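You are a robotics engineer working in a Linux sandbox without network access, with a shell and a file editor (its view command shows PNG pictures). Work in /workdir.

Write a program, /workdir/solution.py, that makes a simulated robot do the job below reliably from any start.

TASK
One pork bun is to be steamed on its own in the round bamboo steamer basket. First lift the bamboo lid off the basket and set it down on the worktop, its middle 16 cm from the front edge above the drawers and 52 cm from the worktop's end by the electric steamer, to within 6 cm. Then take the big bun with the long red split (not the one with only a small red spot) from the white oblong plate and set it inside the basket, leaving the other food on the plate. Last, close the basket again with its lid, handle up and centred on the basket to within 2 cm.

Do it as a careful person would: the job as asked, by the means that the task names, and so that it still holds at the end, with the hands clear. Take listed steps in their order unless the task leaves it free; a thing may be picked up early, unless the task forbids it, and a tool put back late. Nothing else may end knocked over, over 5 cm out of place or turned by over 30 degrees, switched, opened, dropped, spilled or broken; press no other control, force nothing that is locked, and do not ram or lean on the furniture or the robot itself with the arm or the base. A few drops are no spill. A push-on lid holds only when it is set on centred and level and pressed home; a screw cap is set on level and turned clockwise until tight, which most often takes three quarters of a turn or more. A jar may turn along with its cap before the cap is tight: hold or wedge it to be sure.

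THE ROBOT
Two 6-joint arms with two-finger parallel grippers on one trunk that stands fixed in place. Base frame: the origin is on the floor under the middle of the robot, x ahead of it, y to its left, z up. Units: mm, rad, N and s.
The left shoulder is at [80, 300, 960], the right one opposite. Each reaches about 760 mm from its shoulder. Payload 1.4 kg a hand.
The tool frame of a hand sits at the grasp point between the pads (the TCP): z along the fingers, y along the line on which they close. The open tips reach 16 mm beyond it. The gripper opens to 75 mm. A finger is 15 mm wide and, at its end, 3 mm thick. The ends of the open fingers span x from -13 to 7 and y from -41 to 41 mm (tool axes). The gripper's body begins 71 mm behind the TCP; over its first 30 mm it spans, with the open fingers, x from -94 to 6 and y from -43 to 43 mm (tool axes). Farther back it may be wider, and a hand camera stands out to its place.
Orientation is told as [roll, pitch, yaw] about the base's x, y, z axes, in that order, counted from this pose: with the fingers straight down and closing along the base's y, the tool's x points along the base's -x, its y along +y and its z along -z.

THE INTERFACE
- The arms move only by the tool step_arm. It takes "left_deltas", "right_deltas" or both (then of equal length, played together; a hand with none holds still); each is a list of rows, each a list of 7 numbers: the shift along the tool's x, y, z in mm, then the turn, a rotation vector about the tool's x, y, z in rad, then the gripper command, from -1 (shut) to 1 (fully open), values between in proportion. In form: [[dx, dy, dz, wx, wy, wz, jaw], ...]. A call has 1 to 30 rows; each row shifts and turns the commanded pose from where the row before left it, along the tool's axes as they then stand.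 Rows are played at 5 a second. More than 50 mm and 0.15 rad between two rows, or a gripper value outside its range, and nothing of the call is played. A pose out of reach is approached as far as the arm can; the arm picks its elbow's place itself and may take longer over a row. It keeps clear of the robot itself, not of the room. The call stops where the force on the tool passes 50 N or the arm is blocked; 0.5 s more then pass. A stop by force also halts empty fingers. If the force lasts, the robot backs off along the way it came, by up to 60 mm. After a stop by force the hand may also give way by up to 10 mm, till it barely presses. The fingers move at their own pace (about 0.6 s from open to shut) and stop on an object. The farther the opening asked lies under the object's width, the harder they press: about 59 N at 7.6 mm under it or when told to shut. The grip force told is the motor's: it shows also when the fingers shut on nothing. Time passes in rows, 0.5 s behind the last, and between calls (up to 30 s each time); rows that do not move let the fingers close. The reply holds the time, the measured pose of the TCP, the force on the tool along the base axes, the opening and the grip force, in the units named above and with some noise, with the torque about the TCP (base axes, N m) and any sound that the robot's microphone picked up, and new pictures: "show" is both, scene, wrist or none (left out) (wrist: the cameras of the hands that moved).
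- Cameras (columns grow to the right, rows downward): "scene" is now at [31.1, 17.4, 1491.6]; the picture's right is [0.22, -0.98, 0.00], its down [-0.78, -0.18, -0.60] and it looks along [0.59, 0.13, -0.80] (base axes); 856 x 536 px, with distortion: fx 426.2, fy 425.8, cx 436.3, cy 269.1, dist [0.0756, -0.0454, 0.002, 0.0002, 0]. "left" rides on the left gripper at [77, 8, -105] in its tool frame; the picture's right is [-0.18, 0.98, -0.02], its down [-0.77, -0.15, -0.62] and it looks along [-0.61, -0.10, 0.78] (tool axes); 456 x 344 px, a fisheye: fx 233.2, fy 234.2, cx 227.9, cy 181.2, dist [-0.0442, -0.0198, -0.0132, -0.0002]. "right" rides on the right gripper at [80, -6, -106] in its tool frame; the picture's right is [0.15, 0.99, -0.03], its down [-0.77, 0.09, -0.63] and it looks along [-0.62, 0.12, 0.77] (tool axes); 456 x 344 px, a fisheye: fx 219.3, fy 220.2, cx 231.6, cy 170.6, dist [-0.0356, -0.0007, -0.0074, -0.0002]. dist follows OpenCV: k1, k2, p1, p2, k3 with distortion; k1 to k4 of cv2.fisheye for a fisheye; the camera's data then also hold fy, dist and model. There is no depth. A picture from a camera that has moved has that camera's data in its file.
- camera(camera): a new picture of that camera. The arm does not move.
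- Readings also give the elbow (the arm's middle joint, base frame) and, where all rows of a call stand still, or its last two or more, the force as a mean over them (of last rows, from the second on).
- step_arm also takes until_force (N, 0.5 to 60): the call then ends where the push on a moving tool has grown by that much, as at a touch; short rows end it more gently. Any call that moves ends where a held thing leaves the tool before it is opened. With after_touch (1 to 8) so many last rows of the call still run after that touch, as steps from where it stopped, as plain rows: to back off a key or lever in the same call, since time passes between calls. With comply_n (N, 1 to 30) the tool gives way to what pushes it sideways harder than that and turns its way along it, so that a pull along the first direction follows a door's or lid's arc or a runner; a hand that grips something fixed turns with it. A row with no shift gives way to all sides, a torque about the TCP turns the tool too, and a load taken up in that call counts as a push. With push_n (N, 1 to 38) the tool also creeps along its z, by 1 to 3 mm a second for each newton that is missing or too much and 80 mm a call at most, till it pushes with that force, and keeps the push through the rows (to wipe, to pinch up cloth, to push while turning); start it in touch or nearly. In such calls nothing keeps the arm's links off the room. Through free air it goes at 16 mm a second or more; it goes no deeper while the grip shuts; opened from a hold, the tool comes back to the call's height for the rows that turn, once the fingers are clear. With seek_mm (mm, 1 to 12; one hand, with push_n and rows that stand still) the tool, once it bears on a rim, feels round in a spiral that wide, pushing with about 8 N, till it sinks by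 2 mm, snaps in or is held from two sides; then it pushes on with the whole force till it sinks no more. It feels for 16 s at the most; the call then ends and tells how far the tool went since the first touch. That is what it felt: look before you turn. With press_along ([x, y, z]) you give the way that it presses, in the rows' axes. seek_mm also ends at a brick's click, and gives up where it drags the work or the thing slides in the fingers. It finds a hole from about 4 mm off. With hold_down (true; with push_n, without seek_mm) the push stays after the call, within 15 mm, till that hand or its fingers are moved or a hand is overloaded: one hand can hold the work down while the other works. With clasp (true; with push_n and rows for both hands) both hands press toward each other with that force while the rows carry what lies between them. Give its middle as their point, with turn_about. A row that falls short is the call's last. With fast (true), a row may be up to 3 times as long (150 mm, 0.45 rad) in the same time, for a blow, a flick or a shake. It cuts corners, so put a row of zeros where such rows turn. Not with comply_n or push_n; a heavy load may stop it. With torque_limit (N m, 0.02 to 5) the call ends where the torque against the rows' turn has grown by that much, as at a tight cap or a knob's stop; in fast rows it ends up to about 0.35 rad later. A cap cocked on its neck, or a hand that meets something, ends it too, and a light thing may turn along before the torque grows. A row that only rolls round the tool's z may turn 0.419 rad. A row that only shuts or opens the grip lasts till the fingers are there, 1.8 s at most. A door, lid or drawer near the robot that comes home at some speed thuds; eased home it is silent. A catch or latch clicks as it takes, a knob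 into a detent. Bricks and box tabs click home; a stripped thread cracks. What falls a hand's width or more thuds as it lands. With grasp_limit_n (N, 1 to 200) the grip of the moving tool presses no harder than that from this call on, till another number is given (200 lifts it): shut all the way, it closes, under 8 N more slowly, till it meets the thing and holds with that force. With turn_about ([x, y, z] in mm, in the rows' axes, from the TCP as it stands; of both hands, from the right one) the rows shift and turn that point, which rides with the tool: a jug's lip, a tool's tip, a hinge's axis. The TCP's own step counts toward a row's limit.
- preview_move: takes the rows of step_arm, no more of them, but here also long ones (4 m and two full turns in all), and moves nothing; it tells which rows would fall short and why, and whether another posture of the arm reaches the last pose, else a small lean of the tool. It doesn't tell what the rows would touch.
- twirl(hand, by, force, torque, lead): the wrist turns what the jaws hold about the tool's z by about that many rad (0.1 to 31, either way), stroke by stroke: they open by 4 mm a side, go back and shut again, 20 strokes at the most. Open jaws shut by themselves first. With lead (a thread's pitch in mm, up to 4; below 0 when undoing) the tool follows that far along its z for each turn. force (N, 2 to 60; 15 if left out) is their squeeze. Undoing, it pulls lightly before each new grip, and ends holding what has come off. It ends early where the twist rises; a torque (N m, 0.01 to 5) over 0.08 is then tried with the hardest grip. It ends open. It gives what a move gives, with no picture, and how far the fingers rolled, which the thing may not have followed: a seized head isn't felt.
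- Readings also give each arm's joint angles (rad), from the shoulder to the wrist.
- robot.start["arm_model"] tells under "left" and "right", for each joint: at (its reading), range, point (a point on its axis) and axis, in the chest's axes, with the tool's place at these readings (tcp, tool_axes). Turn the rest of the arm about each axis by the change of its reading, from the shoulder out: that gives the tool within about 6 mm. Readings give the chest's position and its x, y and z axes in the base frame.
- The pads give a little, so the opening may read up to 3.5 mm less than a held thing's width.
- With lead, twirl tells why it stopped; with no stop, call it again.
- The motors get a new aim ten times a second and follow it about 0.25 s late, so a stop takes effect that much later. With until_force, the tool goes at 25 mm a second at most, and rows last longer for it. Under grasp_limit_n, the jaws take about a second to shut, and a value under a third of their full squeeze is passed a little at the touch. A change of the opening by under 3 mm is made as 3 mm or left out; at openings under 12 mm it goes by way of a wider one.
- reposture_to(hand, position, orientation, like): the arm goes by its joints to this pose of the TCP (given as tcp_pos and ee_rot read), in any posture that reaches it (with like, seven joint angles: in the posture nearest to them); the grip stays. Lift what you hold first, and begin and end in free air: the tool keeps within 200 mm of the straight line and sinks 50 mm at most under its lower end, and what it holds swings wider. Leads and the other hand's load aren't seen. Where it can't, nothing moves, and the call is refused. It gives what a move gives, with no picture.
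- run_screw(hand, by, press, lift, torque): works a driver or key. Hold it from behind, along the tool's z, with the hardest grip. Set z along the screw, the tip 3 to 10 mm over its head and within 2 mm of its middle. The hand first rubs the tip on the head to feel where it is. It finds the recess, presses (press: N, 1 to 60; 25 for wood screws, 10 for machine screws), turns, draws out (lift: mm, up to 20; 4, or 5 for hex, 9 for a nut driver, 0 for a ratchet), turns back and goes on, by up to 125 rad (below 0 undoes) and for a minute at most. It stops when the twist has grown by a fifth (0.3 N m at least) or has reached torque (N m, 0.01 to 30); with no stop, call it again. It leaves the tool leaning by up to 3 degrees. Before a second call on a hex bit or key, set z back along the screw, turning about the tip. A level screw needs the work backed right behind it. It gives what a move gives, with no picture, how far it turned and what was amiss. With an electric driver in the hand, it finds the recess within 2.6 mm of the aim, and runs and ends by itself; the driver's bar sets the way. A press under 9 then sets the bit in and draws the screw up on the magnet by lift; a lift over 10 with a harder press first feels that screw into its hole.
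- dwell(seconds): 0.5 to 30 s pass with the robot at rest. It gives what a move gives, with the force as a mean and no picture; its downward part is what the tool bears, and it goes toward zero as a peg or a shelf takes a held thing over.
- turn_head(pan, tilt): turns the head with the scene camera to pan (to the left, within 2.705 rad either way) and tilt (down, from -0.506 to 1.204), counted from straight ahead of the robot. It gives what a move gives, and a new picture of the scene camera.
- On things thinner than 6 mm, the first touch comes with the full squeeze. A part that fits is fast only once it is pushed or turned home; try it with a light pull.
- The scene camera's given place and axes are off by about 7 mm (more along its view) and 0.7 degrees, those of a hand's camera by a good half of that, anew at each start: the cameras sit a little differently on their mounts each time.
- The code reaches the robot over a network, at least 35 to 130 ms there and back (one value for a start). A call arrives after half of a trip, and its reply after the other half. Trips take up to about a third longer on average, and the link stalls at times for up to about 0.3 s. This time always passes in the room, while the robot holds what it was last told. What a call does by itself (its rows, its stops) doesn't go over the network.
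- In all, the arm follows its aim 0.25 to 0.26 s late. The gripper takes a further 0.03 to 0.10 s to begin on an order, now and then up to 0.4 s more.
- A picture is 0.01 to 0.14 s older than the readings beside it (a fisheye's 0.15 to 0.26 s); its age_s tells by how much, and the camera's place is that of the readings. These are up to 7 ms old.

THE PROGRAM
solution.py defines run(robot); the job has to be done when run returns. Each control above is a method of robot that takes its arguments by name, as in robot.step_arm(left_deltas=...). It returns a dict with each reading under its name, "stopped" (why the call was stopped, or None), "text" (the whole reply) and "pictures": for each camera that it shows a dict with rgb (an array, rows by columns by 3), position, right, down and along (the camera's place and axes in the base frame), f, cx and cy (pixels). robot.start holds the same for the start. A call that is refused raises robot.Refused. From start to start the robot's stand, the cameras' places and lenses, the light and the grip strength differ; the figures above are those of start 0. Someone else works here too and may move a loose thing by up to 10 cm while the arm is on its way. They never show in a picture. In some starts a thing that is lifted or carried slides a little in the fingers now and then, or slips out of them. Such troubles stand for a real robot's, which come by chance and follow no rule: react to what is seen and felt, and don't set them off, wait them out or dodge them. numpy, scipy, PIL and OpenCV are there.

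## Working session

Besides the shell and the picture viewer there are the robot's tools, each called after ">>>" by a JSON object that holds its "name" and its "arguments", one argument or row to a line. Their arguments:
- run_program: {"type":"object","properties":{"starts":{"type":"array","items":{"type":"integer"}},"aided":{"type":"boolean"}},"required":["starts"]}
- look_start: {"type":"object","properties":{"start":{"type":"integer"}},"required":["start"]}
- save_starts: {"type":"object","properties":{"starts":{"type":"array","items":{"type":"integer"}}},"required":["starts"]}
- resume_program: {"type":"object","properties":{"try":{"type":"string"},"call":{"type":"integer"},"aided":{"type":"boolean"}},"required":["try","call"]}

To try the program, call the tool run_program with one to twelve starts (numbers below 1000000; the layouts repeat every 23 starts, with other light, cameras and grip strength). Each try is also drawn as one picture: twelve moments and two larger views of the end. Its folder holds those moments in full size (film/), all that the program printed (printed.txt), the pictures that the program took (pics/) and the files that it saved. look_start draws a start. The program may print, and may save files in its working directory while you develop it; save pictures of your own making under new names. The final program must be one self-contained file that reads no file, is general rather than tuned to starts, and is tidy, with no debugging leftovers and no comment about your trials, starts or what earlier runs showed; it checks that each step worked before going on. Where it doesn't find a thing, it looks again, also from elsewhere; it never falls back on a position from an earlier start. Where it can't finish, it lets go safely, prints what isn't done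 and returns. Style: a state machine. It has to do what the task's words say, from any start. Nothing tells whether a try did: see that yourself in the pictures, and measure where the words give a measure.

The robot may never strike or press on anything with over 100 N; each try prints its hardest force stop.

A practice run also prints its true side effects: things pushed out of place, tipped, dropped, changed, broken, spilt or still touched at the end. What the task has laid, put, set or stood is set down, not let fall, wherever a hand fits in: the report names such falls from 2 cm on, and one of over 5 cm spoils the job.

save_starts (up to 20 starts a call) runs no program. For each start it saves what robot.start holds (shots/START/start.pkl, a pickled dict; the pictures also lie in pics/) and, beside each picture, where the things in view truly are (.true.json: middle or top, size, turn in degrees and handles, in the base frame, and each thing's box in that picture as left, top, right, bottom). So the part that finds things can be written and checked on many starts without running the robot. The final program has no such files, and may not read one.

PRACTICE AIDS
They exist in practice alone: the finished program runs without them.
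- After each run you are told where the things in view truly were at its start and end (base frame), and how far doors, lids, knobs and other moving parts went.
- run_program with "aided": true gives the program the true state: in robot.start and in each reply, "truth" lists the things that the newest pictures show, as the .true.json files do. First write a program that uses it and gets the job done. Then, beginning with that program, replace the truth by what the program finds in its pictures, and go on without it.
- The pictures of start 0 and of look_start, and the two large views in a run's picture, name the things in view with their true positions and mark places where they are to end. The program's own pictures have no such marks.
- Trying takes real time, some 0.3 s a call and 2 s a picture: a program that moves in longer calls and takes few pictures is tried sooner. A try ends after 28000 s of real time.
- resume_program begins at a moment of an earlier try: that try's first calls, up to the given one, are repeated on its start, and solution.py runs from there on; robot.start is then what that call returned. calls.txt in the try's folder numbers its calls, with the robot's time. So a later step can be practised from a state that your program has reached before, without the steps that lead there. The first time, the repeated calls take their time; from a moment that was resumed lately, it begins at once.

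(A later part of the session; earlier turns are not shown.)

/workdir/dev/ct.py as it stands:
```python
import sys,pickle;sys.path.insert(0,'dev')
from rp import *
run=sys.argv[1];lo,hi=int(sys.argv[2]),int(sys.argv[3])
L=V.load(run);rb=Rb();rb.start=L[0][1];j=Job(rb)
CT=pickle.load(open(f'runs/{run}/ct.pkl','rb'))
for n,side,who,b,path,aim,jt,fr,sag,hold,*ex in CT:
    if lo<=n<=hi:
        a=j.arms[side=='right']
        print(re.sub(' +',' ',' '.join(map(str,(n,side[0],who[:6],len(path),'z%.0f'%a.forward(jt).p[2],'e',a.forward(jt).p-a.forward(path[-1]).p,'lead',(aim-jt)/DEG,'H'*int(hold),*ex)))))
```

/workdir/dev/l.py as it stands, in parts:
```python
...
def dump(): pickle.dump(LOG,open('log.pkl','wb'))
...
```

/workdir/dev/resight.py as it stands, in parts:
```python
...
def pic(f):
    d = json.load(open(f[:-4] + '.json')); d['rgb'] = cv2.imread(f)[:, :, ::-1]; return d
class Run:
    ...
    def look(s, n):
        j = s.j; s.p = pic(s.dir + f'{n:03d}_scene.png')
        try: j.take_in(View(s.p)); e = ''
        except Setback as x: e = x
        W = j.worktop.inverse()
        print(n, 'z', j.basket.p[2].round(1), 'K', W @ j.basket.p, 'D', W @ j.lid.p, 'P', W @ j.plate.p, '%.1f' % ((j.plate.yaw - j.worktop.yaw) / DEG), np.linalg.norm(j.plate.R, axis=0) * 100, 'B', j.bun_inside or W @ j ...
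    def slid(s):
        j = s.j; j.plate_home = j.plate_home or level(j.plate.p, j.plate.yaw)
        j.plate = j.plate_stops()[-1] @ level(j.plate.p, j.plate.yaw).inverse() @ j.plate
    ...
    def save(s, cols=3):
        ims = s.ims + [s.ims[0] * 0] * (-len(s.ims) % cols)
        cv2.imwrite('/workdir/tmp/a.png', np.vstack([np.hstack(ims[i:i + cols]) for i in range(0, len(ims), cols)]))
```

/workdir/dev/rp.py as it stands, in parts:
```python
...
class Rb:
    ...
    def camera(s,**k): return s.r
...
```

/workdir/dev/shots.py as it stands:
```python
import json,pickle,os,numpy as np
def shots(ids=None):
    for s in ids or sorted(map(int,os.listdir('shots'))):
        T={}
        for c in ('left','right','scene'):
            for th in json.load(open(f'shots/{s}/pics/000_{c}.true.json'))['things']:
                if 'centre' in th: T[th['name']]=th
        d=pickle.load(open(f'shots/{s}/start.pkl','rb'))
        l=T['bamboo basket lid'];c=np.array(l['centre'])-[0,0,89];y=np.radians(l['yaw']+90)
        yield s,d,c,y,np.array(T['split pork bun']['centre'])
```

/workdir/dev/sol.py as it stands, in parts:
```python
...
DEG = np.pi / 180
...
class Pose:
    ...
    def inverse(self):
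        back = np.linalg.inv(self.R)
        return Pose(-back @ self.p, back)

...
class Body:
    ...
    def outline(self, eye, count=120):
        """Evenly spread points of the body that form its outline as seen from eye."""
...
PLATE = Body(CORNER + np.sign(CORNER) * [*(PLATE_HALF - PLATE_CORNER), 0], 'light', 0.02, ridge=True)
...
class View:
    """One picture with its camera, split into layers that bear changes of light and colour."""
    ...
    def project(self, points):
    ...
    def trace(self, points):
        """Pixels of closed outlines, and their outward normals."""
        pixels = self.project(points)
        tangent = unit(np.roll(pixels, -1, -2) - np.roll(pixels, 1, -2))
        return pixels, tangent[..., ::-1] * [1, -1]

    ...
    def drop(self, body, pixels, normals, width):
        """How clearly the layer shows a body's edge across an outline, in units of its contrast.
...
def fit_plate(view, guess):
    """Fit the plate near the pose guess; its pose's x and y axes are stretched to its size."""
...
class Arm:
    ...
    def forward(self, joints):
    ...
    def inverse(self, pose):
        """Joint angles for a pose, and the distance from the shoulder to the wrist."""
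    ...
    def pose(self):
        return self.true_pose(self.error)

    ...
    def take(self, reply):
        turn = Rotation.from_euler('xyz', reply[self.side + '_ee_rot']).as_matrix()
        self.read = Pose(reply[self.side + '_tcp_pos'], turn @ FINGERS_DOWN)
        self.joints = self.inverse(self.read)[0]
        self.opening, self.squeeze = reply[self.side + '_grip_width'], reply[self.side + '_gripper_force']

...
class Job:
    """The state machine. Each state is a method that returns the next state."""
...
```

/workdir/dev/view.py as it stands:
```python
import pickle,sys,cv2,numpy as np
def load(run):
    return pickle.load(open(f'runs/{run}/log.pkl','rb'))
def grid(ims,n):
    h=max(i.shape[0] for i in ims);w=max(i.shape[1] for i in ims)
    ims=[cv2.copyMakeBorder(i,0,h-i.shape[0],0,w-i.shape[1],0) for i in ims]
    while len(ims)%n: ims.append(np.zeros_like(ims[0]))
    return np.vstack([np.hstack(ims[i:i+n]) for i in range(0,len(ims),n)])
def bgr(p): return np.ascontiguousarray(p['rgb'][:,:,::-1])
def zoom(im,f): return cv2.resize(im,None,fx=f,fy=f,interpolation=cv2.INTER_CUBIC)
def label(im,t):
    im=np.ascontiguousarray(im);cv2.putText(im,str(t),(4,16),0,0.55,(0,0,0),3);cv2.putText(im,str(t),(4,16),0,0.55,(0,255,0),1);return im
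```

```bash
cd /workdir && cat > dev/ctstat.py <<'E'
import sys,pickle,glob;sys.path.insert(0,'dev')
from rp import *
np.set_printoptions(precision=1,suppress=True,linewidth=200)
for pat in sys.argv[1:]:
  for d in sorted(glob.glob(f'runs/{pat}*')):
    try: CT=pickle.load(open(d+'/ct.pkl','rb')); L=pickle.load(open(d+'/log.pkl','rb'))
    except Exception: continue
    rb=Rb();rb.start=L[0][1];j=Job(rb)
    ez=[];sg=[]
    for n,side,who,b,path,aim,jt,fr,sag,hold,*ex in CT:
        a=j.arms[side=='right'];e=a.forward(jt).p-a.forward(path[-1]).p
        if hold and who=='carry': ez.append((round(e[2]),n))
        sg.append((np.abs(sag).max(),n,sag/DEG))
    m=max(sg,key=lambda x:x[0])
    print(d[5:],'carry ez',min(ez),max(ez),'sag',m[1],m[2])
E
python3 dev/ctstat.py 031 032 033 037 038 041; python3 dev/ct.py 041_start209 136 148;  python3 dev/ct.py 041_start202 88 110; python3 dev/ct.py 038_start21 61 80
```

```text
031_start6 carry ez (-9, 142) (-3, 102) sag 159 [ 0.1 -0.5 -0.7 -1.4  0.1  0. ]
032_start11 carry ez (-9, 139) (1, 180) sag 179 [-0.  -0.5  0.  -1.3  0.1  0.1]
032_start12 carry ez (-5, 67) (0, 165) sag 164 [-0.  -0.2 -0.  -0.6 -0.  -0. ]
032_start16 carry ez (-6, 34) (4, 84) sag 136 [-0.2 -0.2 -0.5 -1.2  0.4  0.1]
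032_start18 carry ez (-10, 106) (1, 145) sag 71 [-0.1 -0.8 -0.4 -1.  -0.1 -0. ]
032_start2 carry ez (-7, 143) (0, 102) sag 70 [-0.1  0.  -0.6 -0.2  0.   0.1]
032_start3 carry ez (-9, 140) (1, 104) sag 304 [-0.1 -0.6  0.1 -1.2  0.1 -0. ]
033_start16 carry ez (-5, 64) (0, 65) sag 34 [-0.1 -0.1 -0.6 -0.9 -0.1 -0.2]
033_start3 carry ez (-7, 60) (1, 97) sag 65 [-0.1 -0.3 -0.3 -1.3  0.3  0.1]
037_start16 carry ez (-4, 65) (8, 171) sag 181 [-0.2 -0.6 -0.3 -1.2  0.3 -0. ]
038_start11 carry ez (-10, 138) (3, 166) sag 74 [-0.1 -0.2 -0.3 -1.3 -0.1 -0.1]
038_start19 carry ez (-14, 138) (0, 100) sag 149 [-0.  -0.6 -0.4 -2.  -0.1 -0.2]
038_start20 carry ez (-7, 110) (4, 72) sag 72 [ 0.   0.1 -1.   0.4 -0.1  0.1]
038_start21 carry ez (-8, 68) (1, 152) sag 75 [-0.  -0.6 -0.3 -1.6  0.  -0.1]
038_start5 carry ez (-6, 132) (1, 135) sag 73 [-0.  -0.   0.  -1.4 -0.3  0.1]
038_start7 carry ez (-5, 147) (2, 106) sag 68 [ 0.   0.  -0.1 -1.  -0.   0.1]
041_start202 carry ez (-11, 100) (-1, 137) sag 65 [-0.1 -0.4 -0.3 -1.  -0.1  0. ]
041_start209 carry ez (-8, 65) (-4, 146) sag 154 [ 0.1 -1.1 -0.  -1.6 -0.   0.2]
041_start210 carry ez (-2, 97) (4, 103) sag 69 [-0.  -0.1 -0.4 -0.8 -0.  -0.1]
136 l touch_ 1 z955 e [ 0.5 -0.4 2.9] lead [ 0.1 -0.7 0.5 0.7 -0. -0.1] 
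137 l take_l 1 z956 e [0.2 0.2 0.2] lead [ 0.1 -0.1 -1. 0.6 0. -0. ] 
139 l settle 3 z966 e [ -3.2 2.5 -12. ] lead [ 0.1 0.7 -2.2 0. 0. -0. ] H
140 l settle 2 z975 e [-1.1 0.6 -2.3] lead [ 0.1 -0.7 -1.5 -1. 0. 0. ] H
141 l settle 1 z978 e [-1.2 1.4 0.3] lead [ 0.1 -1. 0.6 -2.3 0.1 0. ] H
142 l settle 1 z973 e [ 0.2 0. -4.8] lead [ 0. -1. -0.5 -1.2 0.2 -0.1] H
143 l settle 1 z976 e [-2.3 1.2 -1.9] lead [ 0.1 -1.1 -0.5 -1.5 0.2 -0.1] H
144 l settle 1 z976 e [-1.8 0.2 -1.5] lead [ 0.2 -1.4 0.2 -2.3 0. 0.1] H
145 l carry 6 z1051 e [-2.6 1.4 -4. ] lead [ 0.2 -0.3 -2.4 -0.5 0.3 -0.1] H
146 l carry 14 z1052 e [-0.2 -1.1 -4.3] lead [ 0.3 -1.5 -0.1 -1.7 -0.3 0.3] H
148 r seat_l 28 z1035 e [-1.9 -2.6 -2.6] lead [ 0.3 1. -1. -0.4 -0.3 0.3] 
88 r settle 7 z964 e [0.5 0.1 1.7] lead [ 0.2 -0.6 0.6 -0.6 0.1 0. ] 
91 r settle 7 z923 e [-0.8 0.1 -1.6] lead [ 0.3 0.5 0.6 -0.9 -0.4 -0.1] 
93 r carry 2 z943 e [-3.2 0.1 -4.5] lead [ 0. -0.7 -0.9 0.3 -0. -0.1] H
94 r carry 5 z1012 e [-1.9 -0.3 -3.7] lead [-0.1 -1. -0.3 -0.3 -0. 0.2] H
95 r carry 16 z1014 e [-0.4 -0.3 -2. ] lead [ 0.1 0.5 -0.6 -0.8 0. 0.2] H
96 r carry 16 z1014 e [-0.1 -1. -2.1] lead [ 0.2 0.9 -1.3 0.8 0.5 -0.2] H
100 r carry 1 z1012 e [ 2.2 0.4 -10.7] lead [-0. -2.2 1.8 -1.4 0.4 0.3] H
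101 r place_ 12 z942 e [-1.3 2.2 -6.7] lead [-0. -0.4 1.2 -1.1 0.2 0.2] H
102 r settle 1 z941 e [ 0.2 -0.1 -7.4] lead [-0.1 -1.1 0.8 -0.8 -0.4 0.1] H
103 r settle 1 z954 e [-0.5 -1.2 5.5] lead [ 0.1 -1.5 1.9 -1.6 -0.3 0.1] H
104 r settle 1 z951 e [0.3 0.8 1.8] lead [ 0. -0.8 0.3 -0.3 0. 0. ] H
105 r settle 1 z945 e [-1.4 -1.1 -4.1] lead [-0.1 0.7 -0.8 0. 0.2 -0. ] H
106 r settle 1 z950 e [1.2 1. 0.8] lead [-0.1 0.7 -1. 0.2 0.3 -0. ] H
107 r place_ 1 z948 e [ 0.1 -0.3 -3.4] lead [-0.1 0.7 -1.5 0.6 0.2 -0. ] H
110 r place_ 9 z1016 e [ 0.7 -0.1 -6.2] lead [-0. -1.9 1.4 -0.8 0.1 0.1] 
61 l touch_ 1 z1012 e [ 2.8 -0.8 3.4] lead [-0. 1. 0.9 -0. 0.5 0.6] 
62 l take_l 1 z1012 e [-0.1 -0. -1. ] lead [-0. 0.7 -0.2 0.1 0.6 0.2] 
64 l settle 5 z1038 e [-2.4 1.9 -5.4] lead [-0.1 0.3 -0.7 -0.3 0.2 -0.1] H
65 l settle 1 z1043 e [ 1.7 1.2 -0.5] lead [-0.2 -1. -0.3 -0.8 -0.8 -0.2] H
66 l settle 1 z1040 e [-0.4 1.3 -3.1] lead [-0.2 -1. -0. -0.6 -1. -0.2] H
67 l settle 1 z1044 e [-1. -0. 0.5] lead [-0.1 -1. -0.2 -0.7 -1.3 -0.2] H
68 l carry 15 z1038 e [-2.9 1.3 -7.7] lead [ 0. 0. -0.6 -1.3 -0. -0. ] H
69 l settle 12 z959 e [-2.7 2.9 -4.9] lead [-0.2 0.4 -0.7 -1.7 0.6 -0.1] H
70 l settle 1 z961 e [-0.5 -0.8 -2.6] lead [-0.1 -0.1 -0. -2.3 0.5 0.1] H
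71 l settle 1 z963 e [ 2.3 -0.8 -1.1] lead [-0.1 -1.5 0.5 -2. 0.4 0.1] H
72 l settle 1 z959 e [-2. 1.9 -5. ] lead [-0.1 -1.4 -0.2 -1. 0.2 0.1] H
73 l settle 1 z963 e [-1. -1.4 -0.8] lead [ 0.1 -1.3 -0.6 -1.6 -0.2 0.1] H
74 l settle 1 z962 e [-1.6 1.7 -2.6] lead [ 0. -1.3 -0.6 -1.7 0.5 0.2] H
75 l touch_ 1 z963 e [ 0.6 -1.6 4.6] lead [ 0. -0.6 0.5 -1.9 0.5 0.3] H
76 l touch_ 1 z960 e [-0. 0.3 -0.1] lead [ 0.1 -0.2 0.3 -1.3 0.2 0.3] H
77 l touch_ 1 z957 e [-0.4 -0.3 0.2] lead [ 0.2 -0.3 0.9 -2.5 -0.4 0.2] H
78 l touch_ 1 z956 e [ 1.4 -1.1 2.1] lead [ 0.1 -1. 1. -2.1 -0.2 0.2] H
79 l touch_ 1 z957 e [ 1. -1.5 3.3] lead [-0. -0.8 0.6 -0.9 0.4 0.2] H
80 l touch_ 1 z957 e [-0.2 -1.1 2.9] lead [ 0.1 0.1 -0.5 -0.7 0.2 0.3] H
```

>>> {"name": "resume_program", "arguments": {
  "try": "040_start209",
  "call": 178,
  "aided": true
}}

```text
start 209: the program ran to its end; ended at 279 s after 3 calls; force stops 0; side effects: dumpling plate was pushed out of place; bamboo steamer lid is still touched; picture: runs/044_start209/film.png
truly, at the start (base frame, mm): bamboo basket lid middle [570.0, 140.0, 985.0], turned -86.0 degrees; front worktop strip top [591.0, -440.0, 896.0], turned -86.0 degrees; split pork bun middle [759.0, 12.0, 919.0]; bamboo steamer middle [570.0, 140.0, 932.0], turned -86.0 degrees; top middle unit pan drawer middle [701.0, -432.0, 765.0], slid to 0.0 (shut 0.0, open 475.0); top left unit drawer middle [660.0, 116.0, 766.0], slid to 0.0 (shut 0.0, open 475.0); shumai dumpling middle [769.0, -103.0, 913.0]; shumai dumpling middle [766.0, -62.0, 913.0]; steamer timer knob middle [741.0, 278.0, 969.0], turned to 0.0 degrees (shut 0.0, open 270.0); shumai dumpling middle [798.0, -109.0, 913.0]
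truly, at the end (base frame, mm): bamboo basket lid middle [559.0, -81.0, 997.0], turned -31.0 degrees; front worktop strip top [591.0, -440.0, 896.0], turned -86.0 degrees; bamboo steamer middle [567.0, 141.0, 932.0], turned -85.0 degrees; round pork bun middle [627.0, -337.0, 917.0]; oblong dumpling plate middle [604.0, -384.0, 907.0], turned -85.0 degrees; shumai dumpling middle [596.0, -390.0, 913.0]; shumai dumpling middle [635.0, -392.0, 912.0]; left browning dial middle [884.0, 21.0, 1004.0], turned to 48.0 degrees (shut 0.0, open 240.0); top left unit drawer middle [660.0, 116.0, 766.0], slid to 0.0 (shut 0.0, open 475.0); shumai dumpling middle [575.0, -453.0, 913.0]; start button middle [755.0, 191.0, 951.0], slid to -0.0 (shut 0.0, open 2.0); left stop button middle [896.0, -32.0, 948.0], slid to -0.0 (shut 0.0, open 2.0); shumai dumpling middle [574.0, -412.0, 913.0]; right browning dial middle [904.0, -142.0, 1004.0], turned to 48.0 degrees (shut 0.0, open 240.0); baking paper middle [602.0, -407.0, 903.0], its own corners [[543.0, -334.0, 904.0], [557.0, -489.0, 908.0], [662.0, -480.0, 905.0], [648.0, -325.0, 902.0]], 100% lying open; left frozen button middle [892.0, 0.0, 948.0], slid to -0.0 (shut 0.0, open 2.0)
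truly, parts that move: top middle unit pan drawer slides from 0 (shut) to 475 (open) mm: 0 at the start, 0 to 0 on the way, 0 at the end; top left unit drawer slides from 0 (shut) to 475 (open) mm: 0 at the start, 0 to 0 on the way, 0 at the end; steamer timer knob turns from 0 (shut) to 270 (open) degrees: 0 at the start, 0 to 0 on the way, 0 at the end; start button slides from 0 (shut) to 2 (open) mm: -0 at the start, -0 to -0 on the way, -0 at the end; keep-warm button slides from 0 (shut) to 2 (open) mm: -0 at the start, -0 to -0 on the way, -0 at the end; left browning dial turns from 0 (shut) to 240 (open) degrees: 48 at the start, 48 to 48 on the way, 48 at the end; right stop button slides from 0 (shut) to 2 (open) mm: -0 at the start, -0 to -0 on the way, -0 at the end; left reheat button slides from 0 (shut) to 2 (open) mm: -0 at the start, -0 to -0 on the way, -0 at the end
{'left_tcp_pos': [561.2, -81.4, 1028.6], 'left_grip_width': 7.8, 'left_gripper_force': 49.6, 'right_tcp_pos': [287.9, -552.8, 1088.4], 'right_grip_width': 74.7, 'right_gripper_force': 0.0}
{'bamboo basket lid': ([559.0, -81.0, 997.0], 3, -31.0), 'split pork bun': ([570.0, 147.0, 928.0], None, None), 'bamboo steamer': ([567.0, 141.0, 932.0], 0, -85.0)}
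```

>>> {"name": "resume_program", "arguments": {
  "try": "040_start209",
  "call": 183,
  "aided": true
}}

```text
start 209: the program ran to its end; ended at 295 s after 3 calls; force stops 0; side effects: dumpling plate was pushed out of place; bamboo steamer lid is still touched; picture: runs/045_start209/film.png
truly, at the start (base frame, mm): bamboo basket lid middle [570.0, 140.0, 985.0], turned -86.0 degrees; front worktop strip top [591.0, -440.0, 896.0], turned -86.0 degrees; split pork bun middle [759.0, 12.0, 919.0]; bamboo steamer middle [570.0, 140.0, 932.0], turned -86.0 degrees; top middle unit pan drawer middle [701.0, -432.0, 765.0], slid to 0.0 (shut 0.0, open 475.0); top left unit drawer middle [660.0, 116.0, 766.0], slid to 0.0 (shut 0.0, open 475.0); shumai dumpling middle [769.0, -103.0, 913.0]; shumai dumpling middle [766.0, -62.0, 913.0]; steamer timer knob middle [741.0, 278.0, 969.0], turned to 0.0 degrees (shut 0.0, open 270.0); shumai dumpling middle [798.0, -109.0, 913.0]
truly, at the end (base frame, mm): bamboo basket lid middle [564.0, 134.0, 1008.0], turned -17.0 degrees; front worktop strip top [591.0, -440.0, 896.0], turned -86.0 degrees; split pork bun middle [569.0, 171.0, 928.0]; bamboo steamer middle [566.0, 165.0, 932.0], turned -84.0 degrees; top left unit drawer middle [660.0, 116.0, 766.0], slid to 0.0 (shut 0.0, open 475.0); left browning dial middle [884.0, 21.0, 1004.0], turned to 48.0 degrees (shut 0.0, open 240.0); left reheat button middle [888.0, 32.0, 948.0], slid to -0.0 (shut 0.0, open 2.0); steaming tray middle [902.0, 252.0, 1023.0], turned -86.0 degrees; stainless steel steamer lid middle [902.0, 252.0, 1099.0], turned -86.0 degrees; left frozen button middle [892.0, 0.0, 948.0], slid to -0.0 (shut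 0.0, open 2.0); food steamer middle [901.0, 252.0, 959.0], turned -86.0 degrees; left stop button middle [896.0, -32.0, 948.0], slid to -0.0 (shut 0.0, open 2.0); blue-striped tea towel middle [929.0, 260.0, 897.0], its own corners [[678.0, 385.0, 897.0], [681.0, 379.0, 899.0], [1159.0, 417.0, 898.0], [1158.0, 419.0, 897.0]], 51% lying open; right stop button middle [903.0, -87.0, 948.0], slid to -0.0 (shut 0.0, open 2.0); second left unit drawer middle [660.0, 116.0, 625.0], slid to 0.0 (shut 0.0, open 475.0); round pork bun middle [627.0, -337.0, 917.0]
truly, parts that move: top middle unit pan drawer slides from 0 (shut) to 475 (open) mm: 0 at the start, 0 to 0 on the way, 0 at the end; top left unit drawer slides from 0 (shut) to 475 (open) mm: 0 at the start, 0 to 0 on the way, 0 at the end; steamer timer knob turns from 0 (shut) to 270 (open) degrees: 0 at the start, 0 to 0 on the way, 0 at the end; left browning dial turns from 0 (shut) to 240 (open) degrees: 48 at the start, 48 to 48 on the way, 48 at the end; start button slides from 0 (shut) to 2 (open) mm: -0 at the start, -0 to -0 on the way, -0 at the end; left stop button slides from 0 (shut) to 2 (open) mm: -0 at the start, -0 to -0 on the way, -0 at the end; right browning dial turns from 0 (shut) to 240 (open) degrees: 48 at the start, 48 to 48 on the way, 48 at the end; keep-warm button slides from 0 (shut) to 2 (open) mm: -0 at the start, -0 to -0 on the way, -0 at the end
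{'left_tcp_pos': [567.0, 133.7, 1038.4], 'left_grip_width': 7.8, 'left_gripper_force': 49.6, 'right_tcp_pos': [441.9, 40.1, 1037.4], 'right_grip_width': 13.9, 'right_gripper_force': 0.2}
{'bamboo basket lid': ([564.0, 134.0, 1008.0], 2, -17.0), 'split pork bun': ([569.0, 171.0, 928.0], None, None), 'bamboo steamer': ([566.0, 165.0, 932.0], 0, -84.0)}
```

```bash
cd /workdir && cat > dev/ctfit.py <<'E'
import sys,pickle,glob;sys.path.insert(0,'dev')
from rp import *
np.set_printoptions(precision=2,suppress=True,linewidth=200)
rows=[]
for d in sorted(x for p in sys.argv[1:] for x in glob.glob(f'runs/{p}*')):
    try: CT=pickle.load(open(d+'/ct.pkl','rb')); L=pickle.load(open(d+'/log.pkl','rb'))
    except Exception: continue
    st=[(int(n),s) for n,s in re.findall(r'\[(\d+) \S+ ([A-Z_]+)\n',open(d+'/out.txt').read())]
    rb=Rb();rb.start=L[0][1];j=Job(rb)
    for n,side,who,b,path,aim,jt,fr,sag,hold,*ex in CT:
        a=j.arms[side=='right']
        s=[x for m,x in st if m<n]; s=s[-1] if s else ''
        load=s.split('_')[-1] if hold else ''
        J=np.array([(a.forward(jt+1e-4*e).p-a.forward(jt).p)/1e-4 for e in np.eye(6)]).T
        rows.append(dict(run=d[5:],n=n,side=side,who=who,b=b,path=path,aim=aim,jt=jt,fr=fr,sag=sag,load=load,J=J,state=s))
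pickle.dump(rows,open('tmp/rows.pkl','wb'));print(len(rows))
E
python3 dev/ctfit.py 031 032 033 037 038 041; cat > tmp/f.py <<'E'
import pickle,numpy as np
import matplotlib; matplotlib.use('Agg'); import matplotlib.pyplot as plt
E
python3 tmp/f.py 2>&1 | tail -1
cat > tmp/f.py <<'E'
import pickle,numpy as np,collections
np.set_printoptions(precision=2,suppress=True,linewidth=200)
DEG=np.pi/180
R=[r for r in pickle.load(open('tmp/rows.pkl','rb')) if r['who'] not in('touch_down','slide_plate','let_go') and r['load'] not in('PLATE','RECOVER') and r['jt'][2]>0.35]
def lastrun(r,k):
    q=np.r_[r['b'][k],r['path'][:,k]];d=np.diff(q);s=np.sign(d[-1]);t=0
    for x in d[::-1]:
        if np.sign(x)!=s:break
        t+=x
    return t
for k in range(6):
  for lo,hi in((0.004,.015),(.015,.05),(.05,.2),(.2,9)):
    X=[];Y=[];G=[]
    for r in R:
        t=lastrun(r,k)
        if len(r['path'])==1: t=r['jt'][k]-r['b'][k]
        if not lo<abs(t)<=hi: continue
        jz=r['J'][2,k]/1000
        X.append([np.sign(t),1,jz*(r['load']=='LID'),jz*(r['load']=='BUN'),np.sign(t)*(r['load']=='LID')]);Y.append((r['aim'][k]-r['jt'][k])/DEG);G.append(r['run']+r['side'])
    X=np.array(X);Y=np.array(Y);G=np.array(G)
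    c=np.linalg.lstsq(X,Y,rcond=1e-6)[0];res=Y-X@c
    r2=res.copy();pc=[]
    for g in set(G):
        m=G==g
        if m.sum()>5: cc=np.linalg.lstsq(X[m,:2],res[m],rcond=None)[0];r2[m]=(res[m]-X[m,:2]@cc)*np.sqrt(m.sum()/(m.sum()-2));pc.append(cc)
    print(k,lo,len(Y),'fric,sag,lid,bun,lidfric',c,'res %.2f'%res.std(),'per-run %.2f'%r2.std(),np.std(pc,0) if pc else '')
E
python3 tmp/f.py
```

```text
2707
ModuleNotFoundError: No module named 'matplotlib'
0 0.004 204 fric,sag,lid,bun,lidfric [ 0.18  0.01  0.    0.   -0.  ] res 0.14 per-run 0.14 [0.05 0.05]
0 0.015 77 fric,sag,lid,bun,lidfric [ 0.21 -0.01  0.    0.    0.08] res 0.13 per-run 0.13 [0.04 0.03]
0 0.05 124 fric,sag,lid,bun,lidfric [ 0.19 -0.02  0.    0.   -0.04] res 0.13 per-run 0.12 [0.03 0.1 ]
0 0.2 409 fric,sag,lid,bun,lidfric [ 0.18 -0.01  0.    0.   -0.01] res 0.20 per-run 0.21 [0.05 0.04]
1 0.004 271 fric,sag,lid,bun,lidfric [ 0.63 -0.07  0.73  0.1   0.06] res 0.32 per-run 0.30 [0.16 0.16]
1 0.015 208 fric,sag,lid,bun,lidfric [ 0.64 -0.06  0.72  0.13  0.13] res 0.31 per-run 0.31 [0.11 0.07]
1 0.05 348 fric,sag,lid,bun,lidfric [0.59 0.05 0.75 0.31 0.19] res 0.31 per-run 0.31 [0.12 0.13]
1 0.2 341 fric,sag,lid,bun,lidfric [0.56 0.12 0.96 0.56 0.25] res 0.32 per-run 0.32 [0.16 0.17]
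2 0.004 288 fric,sag,lid,bun,lidfric [ 0.29 -0.15  0.49 -0.18 -0.01] res 0.47 per-run 0.47 [0.18 0.21]
2 0.015 171 fric,sag,lid,bun,lidfric [ 0.13 -0.13  0.49  0.27  0.03] res 0.56 per-run 0.57 [0.2  0.22]
2 0.05 383 fric,sag,lid,bun,lidfric [ 0.5  -0.16  0.8  -0.14  0.01] res 0.38 per-run 0.38 [0.11 0.13]
2 0.2 531 fric,sag,lid,bun,lidfric [ 0.57 -0.15  0.69  0.26  0.03] res 0.54 per-run 0.54 [0.21 0.14]
3 0.004 280 fric,sag,lid,bun,lidfric [ 0.3   0.01  7.39  2.48 -0.05] res 0.46 per-run 0.45 [0.11 0.2 ]
3 0.015 185 fric,sag,lid,bun,lidfric [ 0.23 -0.    7.05  2.24 -0.02] res 0.50 per-run 0.48 [0.16 0.26]
3 0.05 450 fric,sag,lid,bun,lidfric [ 0.42 -0.01  5.96  1.16  0.08] res 0.36 per-run 0.35 [0.18 0.19]
3 0.2 503 fric,sag,lid,bun,lidfric [ 0.47 -0.    5.2   1.46  0.08] res 0.41 per-run 0.39 [0.16 0.13]
4 0.004 326 fric,sag,lid,bun,lidfric [ 0.3   0.01  9.8  -6.96 -0.13] res 0.25 per-run 0.24 [0.07 0.11]
4 0.015 189 fric,sag,lid,bun,lidfric [ 0.34  0.03  9.9   6.95 -0.02] res 0.20 per-run 0.20 [0.09 0.07]
4 0.05 318 fric,sag,lid,bun,lidfric [ 0.26 -0.    3.56 -0.92  0.1 ] res 0.20 per-run 0.20 [0.08 0.06]
4 0.2 113 fric,sag,lid,bun,lidfric [ 0.36 -0.02  4.36 14.18  0.03] res 0.22 per-run 0.22 [0.04 0.05]
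5 0.004 262 fric,sag,lid,bun,lidfric [ 0.2  -0.01 14.08 31.27 -0.05] res 0.16 per-run 0.16 [0.06 0.05]
5 0.015 130 fric,sag,lid,bun,lidfric [   0.27   -0.03    3.76 -141.36    0.02] res 0.17 per-run 0.16 [0.07 0.05]
5 0.05 312 fric,sag,lid,bun,lidfric [ 0.19 -0.01 45.43 12.94  0.06] res 0.20 per-run 0.19 [0.08 0.07]
5 0.2 152 fric,sag,lid,bun,lidfric [  0.31   0.02 -35.56  -1.37  -0.01] res 0.21 per-run 0.21 [0.05 0.06]
```

```bash
cd /workdir && cat > tmp/g.py <<'E'
import pickle,numpy as np,cv2
DEG=np.pi/180
R=[r for r in pickle.load(open('tmp/rows.pkl','rb')) if r['who'] in('settle','carry') and r['load'] not in('PLATE','RECOVER') and len(r['path'])==1]
C=np.array([0,.75,.7,6,6,6]);W={'LID':1,'BUN':.25,'':0}
ims=[]
for k in range(6):
    im=np.full((400,400,3),255,np.uint8);s=80
    for t in range(-2,3):
        cv2.line(im,(200+t*s,0),(200+t*s,400),(220,220,220));cv2.line(im,(0,200+t*s),(400,200+t*s),(220,220,220))
    cv2.line(im,(0,400),(400,0),(200,200,200))
    for r in R:
        sag=C[k]*r['J'][2,k]/1000*W[r['load']]
        x=(r['aim'][k]-r['b'][k])/DEG-sag;y=(r['jt'][k]-r['b'][k])/DEG
        col=(0,0,255) if r['jt'][2]<.6 else (255,0,0) if r['load']=='LID' else (0,120,0)
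        cv2.circle(im,(int(200+x*s),int(200-y*s)),1,col,-1)
    cv2.putText(im,f'joint {k}',(5,15),0,.5,(0,0,0));ims.append(im)
cv2.imwrite('tmp/a.png',np.vstack([np.hstack(ims[:3]),np.hstack(ims[3:])]));print(len(R))
E
python3 tmp/g.py
```

```text
466
```

View /workdir/tmp/a.png

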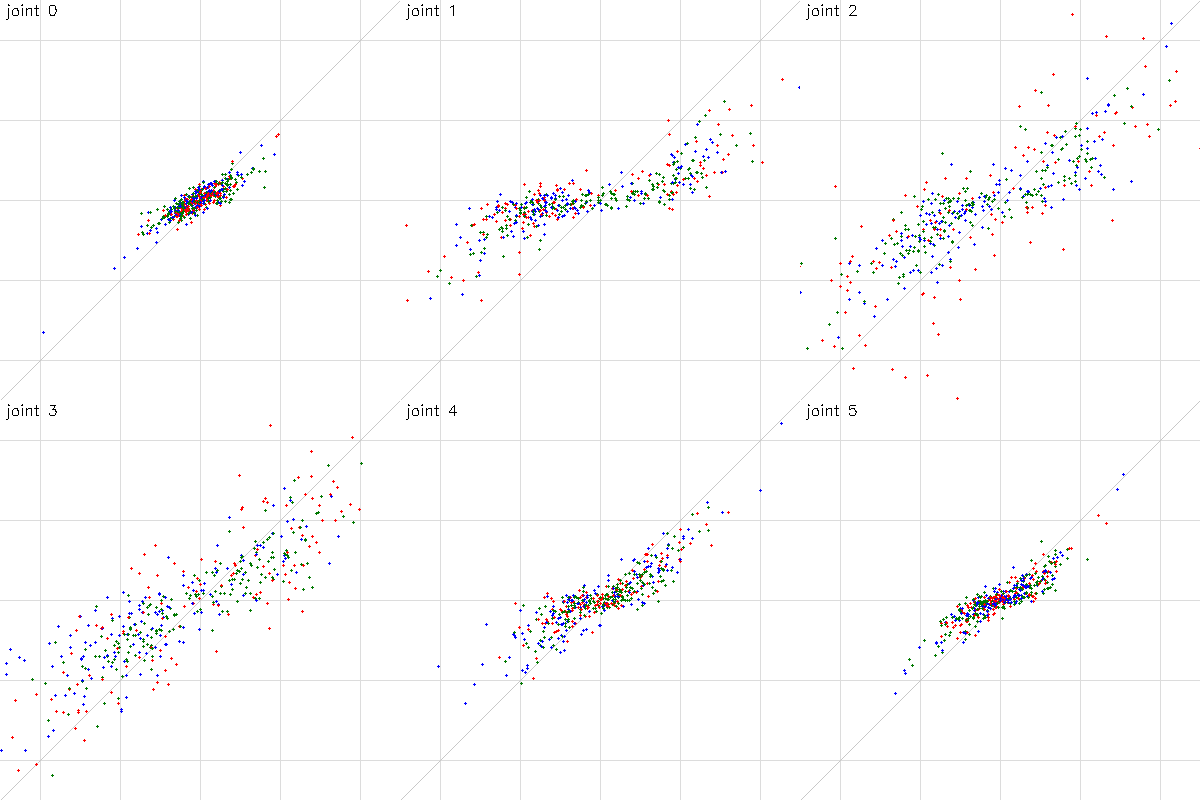

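```bash
cd /workdir && cat > tmp/h.py <<'E'
import pickle,numpy as np
from scipy.optimize import least_squares
np.set_printoptions(precision=2,suppress=True,linewidth=200)
DEG=np.pi/180
A=pickle.load(open('tmp/rows.pkl','rb'))
R=[]
for p,r in zip(A,A[1:]):
    if r['who'] in('settle','carry') and r['load'] not in('PLATE','RECOVER') and len(r['path'])==1 and p['run']==r['run'] and p['side']==r['side'] and p['load']==r['load']:
        r['aim0']=p['aim'];r['gap']=r['n']-p['n'];r['creep']=(r['b']-p['jt'])/DEG;R.append(r)
C=np.array([0,.75,.7,6,6,6]);W={'LID':1,'BUN':.25,'':0}
sag=np.array([C*r['J'][2]/1000*W[r['load']] for r in R])
L0=np.array([(r['aim0']-r['b'])/DEG for r in R])-sag
da=np.array([(r['aim']-r['aim0'])/DEG for r in R]);dq=np.array([(r['jt']-r['b'])/DEG for r in R]);want=np.array([(r['path'][-1]-r['b'])/DEG for r in R])
J=np.array([r['J'] for r in R])*DEG
cart=lambda e:np.einsum('nij,nj->ni',J,e)
def rep(n,pred):
    e=cart(dq-pred);print(n,'joint',(dq-pred).std(0),'cart',np.sqrt((e**2).mean(0)),'pct',np.percentile(np.linalg.norm(e,axis=1),[50,90,99]))
print(len(R));rep('before',dq-want);rep('as commanded',want)
print('creep in 1 s',np.array([r['creep'] for r in R if r['gap']>1]).std(0))
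def dahl(p,L0,da):
    f,sg,sg2=p;L=L0.copy();N=40
    for _ in range(N):
        w=np.sign(da);room=f-w*L
        k=np.where(room>0,room/abs(sg),np.maximum(room/abs(sg2),-.5))
        L=L+da/N*k/(1+k)
    return da-(L-L0)
def lin(p,L0,da): return p[0]*da+p[1]*L0
def play(p,L0,da):
    f,s,c,w=p;x=L0+(1-s)*da
    sp=lambda t:abs(w)*np.logaddexp(0,t/abs(w))
    return s*da+c*(sp(x-f)-sp(-x-f))
for name,m,p0 in(('dahl',dahl,[.5,.15,4]),('lin',lin,[.5,.2]),('play',play,[.5,.2,.8,.1])):
    pred=np.zeros_like(dq)
    for k in range(6):
        s=least_squares(lambda p:m(p,L0[:,k],da[:,k])-dq[:,k],p0,loss='soft_l1',f_scale=.2);pred[:,k]=m(s.x,L0[:,k],da[:,k]);print('  ',k,s.x)
    rep(name,pred)
    if name=='play': print(np.corrcoef((dq-pred).T))
E
python3 tmp/h.py
```

```text
459
before joint [0.18 0.4  0.77 0.62 0.35 0.21] cart [1.66 1.44 3.5 ] pct [3.07 6.37 9.28]
as commanded joint [0.09 0.26 0.56 0.45 0.2  0.13] cart [1.08 0.81 2.72] pct [1.95 4.53 9.08]
creep in 1 s [0.03 0.18 0.3  0.18 0.05 0.05]
   0 [ 0.2   0.22 -0.61]
   1 [0.83 0.08 1.07]
   2 [ 0.53  0.17 -0.02]
   3 [0.44 0.27 1.11]
   4 [0.28 0.1  0.86]
   5 [ 0.25  0.1  -0.04]
dahl joint [0.08 0.26 0.56 0.43 0.17 0.11] cart [0.94 0.75 2.46] pct [1.82 4.02 7.39]
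   0 [0.66 0.33]
   1 [0.27 0.29]
   2 [0.6  0.51]
   3 [0.66 0.48]
   4 [0.59 0.44]
   5 [0.59 0.51]
lin joint [0.08 0.3  0.59 0.41 0.17 0.12] cart [0.99 0.73 2.5 ] pct [2.02 4.12 6.88]
   0 [0.36 0.47 1.04 0.16]
   1 [0.85 0.02 0.76 0.29]
   2 [0.81 0.06 1.02 0.55]
   3 [0.18 0.35 0.58 0.23]
   4 [0.2  0.22 0.69 0.07]
   5 [0.51 0.1  1.38 0.26]
play joint [0.08 0.26 0.56 0.41 0.16 0.11] cart [0.9  0.69 2.38] pct [1.81 3.92 6.87]
[[ 1.    0.02 -0.05  0.02 -0.49  0.19]
 [ 0.02  1.   -0.71  0.63 -0.01  0.06]
 [-0.05 -0.71  1.   -0.77  0.01 -0.08]
 [ 0.02  0.63 -0.77  1.    0.03  0.13]
 [-0.49 -0.01  0.01  0.03  1.   -0.21]
 [ 0.19  0.06 -0.08  0.13 -0.21  1.  ]]
```

```bash
cd /workdir && cat > tmp/i.py <<'E'
import sys,pickle,glob;sys.path.insert(0,'dev')
from rp import *
np.set_printoptions(precision=2,suppress=True,linewidth=200)
L=pickle.load(open('runs/041_start209/log.pkl','rb'));rb=Rb();rb.start=L[0][1];j=Job(rb)
for n,r in L[1:22]:
    for a in j.arms[1:]:
        a.take(r);print(n,a.joints/DEG,np.array(r[a.side+'_joint angles'])/DEG, r[a.side+'_tcp_pos'], r[a.side+'_ee_rot'])
E
python3 tmp/i.py
```

```text
7 [-46.69 -17.19  91.42  60.71   4.84  -4.93] [-46.81 -17.19   0.   105.2   46.93  85.03  -4.98] [289.5, -528.5, 1080.0] [-0.002, -0.79, -0.693]Traceback (most recent call last):
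  File "/workdir/tmp/i.py", line 7, in <module>
    a.take(r);print(n,a.joints/DEG,np.array(r[a.side+'_joint angles'])/DEG, r[a.side+'_tcp_pos'], r[a.side+'_ee_rot'])
    ~~~~~~^^^
  File "/workdir/dev/sol.py", line 611, in take
    turn = Rotation.from_euler('xyz', reply[self.side + '_ee_rot']).as_matrix()
                                      ~~~~~^^^^^^^^^^^^^^^^^^^^^^^
KeyError: 'right_ee_rot'
```

```bash
cd /workdir && ls runs | head -12 | tr '\n' ' '; ls runs/00[1-8]*/*.pkl; cat > tmp/i.py <<'E'
import sys,pickle,glob;sys.path.insert(0,'dev')
from rp import *
np.set_printoptions(precision=2,suppress=True,linewidth=200)
L=pickle.load(open('runs/041_start209/log.pkl','rb'));rb=Rb();rb.start=L[0][1];j=Job(rb)
D=[]
def walk(x):
    if isinstance(x,dict):
        for a in j.arms:
            if a.side+'_joint angles' in x and a.side+'_ee_rot' in x:
                a.take(x);q=np.array(x[a.side+'_joint angles']);m=np.array([q[0],q[1],q[3]-.2405,q[4]+.2405,np.pi/2-q[5],q[6]])
                D.append(np.r_[a.joints[2],(a.joints-m)/DEG,a.forward(m).p-a.read.p])
    elif isinstance(x,(list,tuple)):
        for y in x: walk(y)
for f in sorted(glob.glob('runs/00*/*.pkl')):
    try: walk(pickle.load(open(f,'rb')))
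    except Exception as e: print(f,e)
D=np.array(D);print(len(D))
for lo,hi in((0,.3),(.3,.6),(.6,1),(1,3)):
    m=(D[:,0]>lo)&(D[:,0]<=hi)
    if m.any(): print(lo,m.sum(),np.median(D[m,1:],0),D[m,1:].std(0))
E
python3 tmp/i.py
```

```text
003_start0 004_start0 005_start0 006_start0 007_start0 007_start29 008_start0 009_start0 010_start0 011_start0 012_start0 012_start11 runs/003_start0/log.pkl
runs/004_start0/log.pkl
runs/005_start0/log.pkl
runs/007_start0/q.pkl
runs/007_start29/q.pkl
runs/008_start0/log.pkl
576
0 2 [-0.06  0.1  -0.26  0.16  0.06  0.03 -0.25  0.45 -0.36] [0.02 0.01 0.   0.05 0.05 0.02 0.08 0.18 0.28]
0.3 8 [-43.62  -0.01   0.01   0.04   1.13  -0.98   0.08 430.32   0.13] [ 43.68   0.09   0.17   0.12   1.32   1.2    0.17 430.57   0.2 ]
0.6 96 [-49.62  -0.01   0.     0.01   2.37  -2.     0.07 349.72  -0.14] [ 40.95   0.06   0.12   0.09   9.3   10.18   0.27 392.34   0.44]
1 470 [ 0.02  0.04 -0.03  0.02  0.02  0.06  0.01  0.   -0.05] [ 50.08   0.05   0.07   0.07  14.63  22.11   0.19 258.24   0.28]
```

```bash
cd /workdir && cat > tmp/h2.py <<'E'
import pickle,numpy as np
np.set_printoptions(precision=2,suppress=True,linewidth=200)
DEG=np.pi/180
A=pickle.load(open('tmp/rows.pkl','rb'))
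S={}
for r in A:S.setdefault((r['run'],r['side']),[]).append(r)
for nm,cond in(('1row',lambda p:len(p['path'])==1),('long',lambda p:len(p['path'])>1)):
  X=[]
  for v in S.values():
    for o,p,r in zip(v,v[1:],v[2:]):
        if r['n']-p['n']==3 and p['load']==r['load'] and p['who']!='touch_down' and cond(p):
            last=p['path'][-1]-(p['path'][-2] if len(p['path'])>1 else p['b'])
            X.append(((r['b']-p['jt'])/DEG,last/DEG,(p['aim']-p['jt']-p['sag'])/DEG,p['J']@(r['b']-p['jt'])))
  c=np.array([x[0] for x in X]);l=np.array([x[1] for x in X]);L=np.array([x[2] for x in X]);e=np.array([x[3] for x in X])
  print(nm,len(X),'creep',c.std(0),'along way',(c*np.sign(l)).mean(0),'vs lead',(c*L).sum(0)/(L*L).sum(0),'cart',e.std(0))
# convergence of settle
import collections
seq=[];cur=[]
for p,r in zip(A,A[1:]):
    if r['who']=='settle':
        e=np.linalg.norm(r['J']@(r['jt']-r['path'][-1]))
        if p['who']=='settle' and np.abs(p['path'][-1]-r['path'][-1]).max()<1e-3: cur.append(e)
        else: cur=[e];seq.append(cur)
print(collections.Counter(map(len,seq)))
for i in range(6): x=[s[i] for s in seq if len(s)>i];print(i,len(x),np.percentile(x,[10,50,90,100]))
E
python3 tmp/h2.py
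```

```text
1row 49 creep [0.02 0.11 0.28 0.15 0.03 0.04] along way [-0.    0.02  0.06  0.03  0.01  0.  ] vs lead [0.03 0.04 0.22 0.08 0.03 0.04] cart [0.17 0.27 0.63]
long 301 creep [0.08 0.19 0.38 0.25 0.1  0.07] along way [ 0.01 -0.01  0.    0.   -0.   -0.  ] vs lead [0.16 0.06 0.19 0.16 0.05 0.03] cart [0.38 0.34 0.71]
Counter({1: 109, 2: 107, 3: 44, 4: 22, 6: 21, 5: 20})
0 323 [ 0.97  2.47  7.37 15.62]
1 214 [ 0.76  1.8   4.57 10.26]
2 107 [0.96 2.06 4.72 8.42]
3 63 [ 1.15  2.27  4.85 16.37]
4 41 [0.99 1.92 5.61 7.61]
5 21 [0.81 1.94 3.5  4.2 ]
```

```bash
cd /workdir && cat > tmp/p210.py <<'E'
import sys; sys.path.insert(0,'dev')
from resight import *
r=Run('040_start210'); j=r.j
r.look(7); r.slid(); r.look(51); good=j.plate; ims=[]
for n in (51,99,141,193,201,280):
    p=pic(r.dir+f'{n:03d}_scene.png'); v=View(p)
    f=fit_plate(v,good); W=j.worktop.inverse()
    print(n,'%.1f %.2f'%(f.score,f.match),f.values*[1,1,1/DEG,100,100])
    c=v.project(good.p).astype(int); x0,y0=c[0]-110,c[1]-65
    im=cv2.resize(cv2.getRectSubPix(np.ascontiguousarray(p['rgb'][:,:,::-1]),(221,121),(x0+110.,y0+60.)),None,fx=3,fy=3,interpolation=cv2.INTER_CUBIC)
    px,nm=v.trace(f.pose@PLATE.outline(f.pose.inverse()@v.camera.p)); d=v.drop(PLATE,px+np.arange(-1.5,1.6,.25)[:,None,None]*nm,nm,1.2).max(0)
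    for q,dd in zip(px+nm*4,d): cv2.circle(im,tuple(((q-[x0,y0]+.5)*3).astype(int).tolist()),1,(255,0,0) if dd>1 else (0,0,255),-1)
    ims.append(im)
r.ims=ims;r.save(2)
E
OMP_NUM_THREADS=1 python3 tmp/p210.py; cat dev/heads.py | head -50
```

```text
7 z 909.1 K [ 163.6 -249.8    0. ] D [ 164.  -250.1   63.5] P [ 374.6 -437.9    0. ] 2.0 [ 95.7 102.7 100. ] B [ 345.3 -392.9    6. ] 
51 z 909.1 K [ 163.7 -249.9    0. ] D [ 163.4 -250.1   63.4] P [ 158.3 -778.2    0. ] -0.3 [ 96.7 103.9 100. ] B [ 128.9 -732.4    6. ] 
51 79.2 0.71 [ -0.   -0.   -0.   96.7 103.9]
99 77.2 0.69 [ -0.1   0.5  -0.   96.5 103.5]
141 56.8 0.57 [-30.2   5.7   4.3  97.5 102.3]
193 53.3 0.58 [-33.7  23.1   3.1  98.1 104.2]
201 27.6 0.33 [-28.8 -12.1   3.3 101.4  98.8]
280 20.4 0.35 [ 39.6 -10.3   5.5 102.2  98. ]
import sys,glob;sys.path.insert(0,'dev')
from rp import *
from shots import *
def start_heads(ids=None):
    for s,d,c,y,b in shots(ids):
        v=View(d['pictures']['scene']);k=find_closed_basket(v,960);w=level(k.p,y)@Pose([-165,250,0])
        yield dict(tag=str(s),view=v,pic=d['pictures']['scene'],K=k,D=k+LID_SEAT*UP,W=w,P=w@[374,-439,0],B=b+k.p-c)
def run_heads(runs):
    for run in runs:
        off=None;T={}
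        for n,r in V.load(run)[1:]:
            if 'scene' not in r['pictures']: T.update(truths(r));continue
            if 'left_tcp_pos' in r or f'[{n} ' in ''.join(l for l in open(f'runs/{run}/out.txt') if 'spy' in l): continue
            t=truths(r);T.update(t);v=View(r['pictures']['scene'])
            if off is None:
                k=find_closed_basket(v,960);off=k.p-T['K']['centre']+[0,0,35.5];w=level(k.p,(T['K']['yaw']+90)*DEG)@Pose([-165,250,0])
            g=lambda k,z:Pose(np.array(T[k]['centre'])+off-z*UP)
            yield dict(tag=f'{run}:{n}',view=v,pic=r['pictures']['scene'],K=g('K',35.5),D=g('D',25.5),W=w,P=g('P',11).p if 'P' in t else w@[374,-439,0],B=g('B',0).p,T=dict(T))
```

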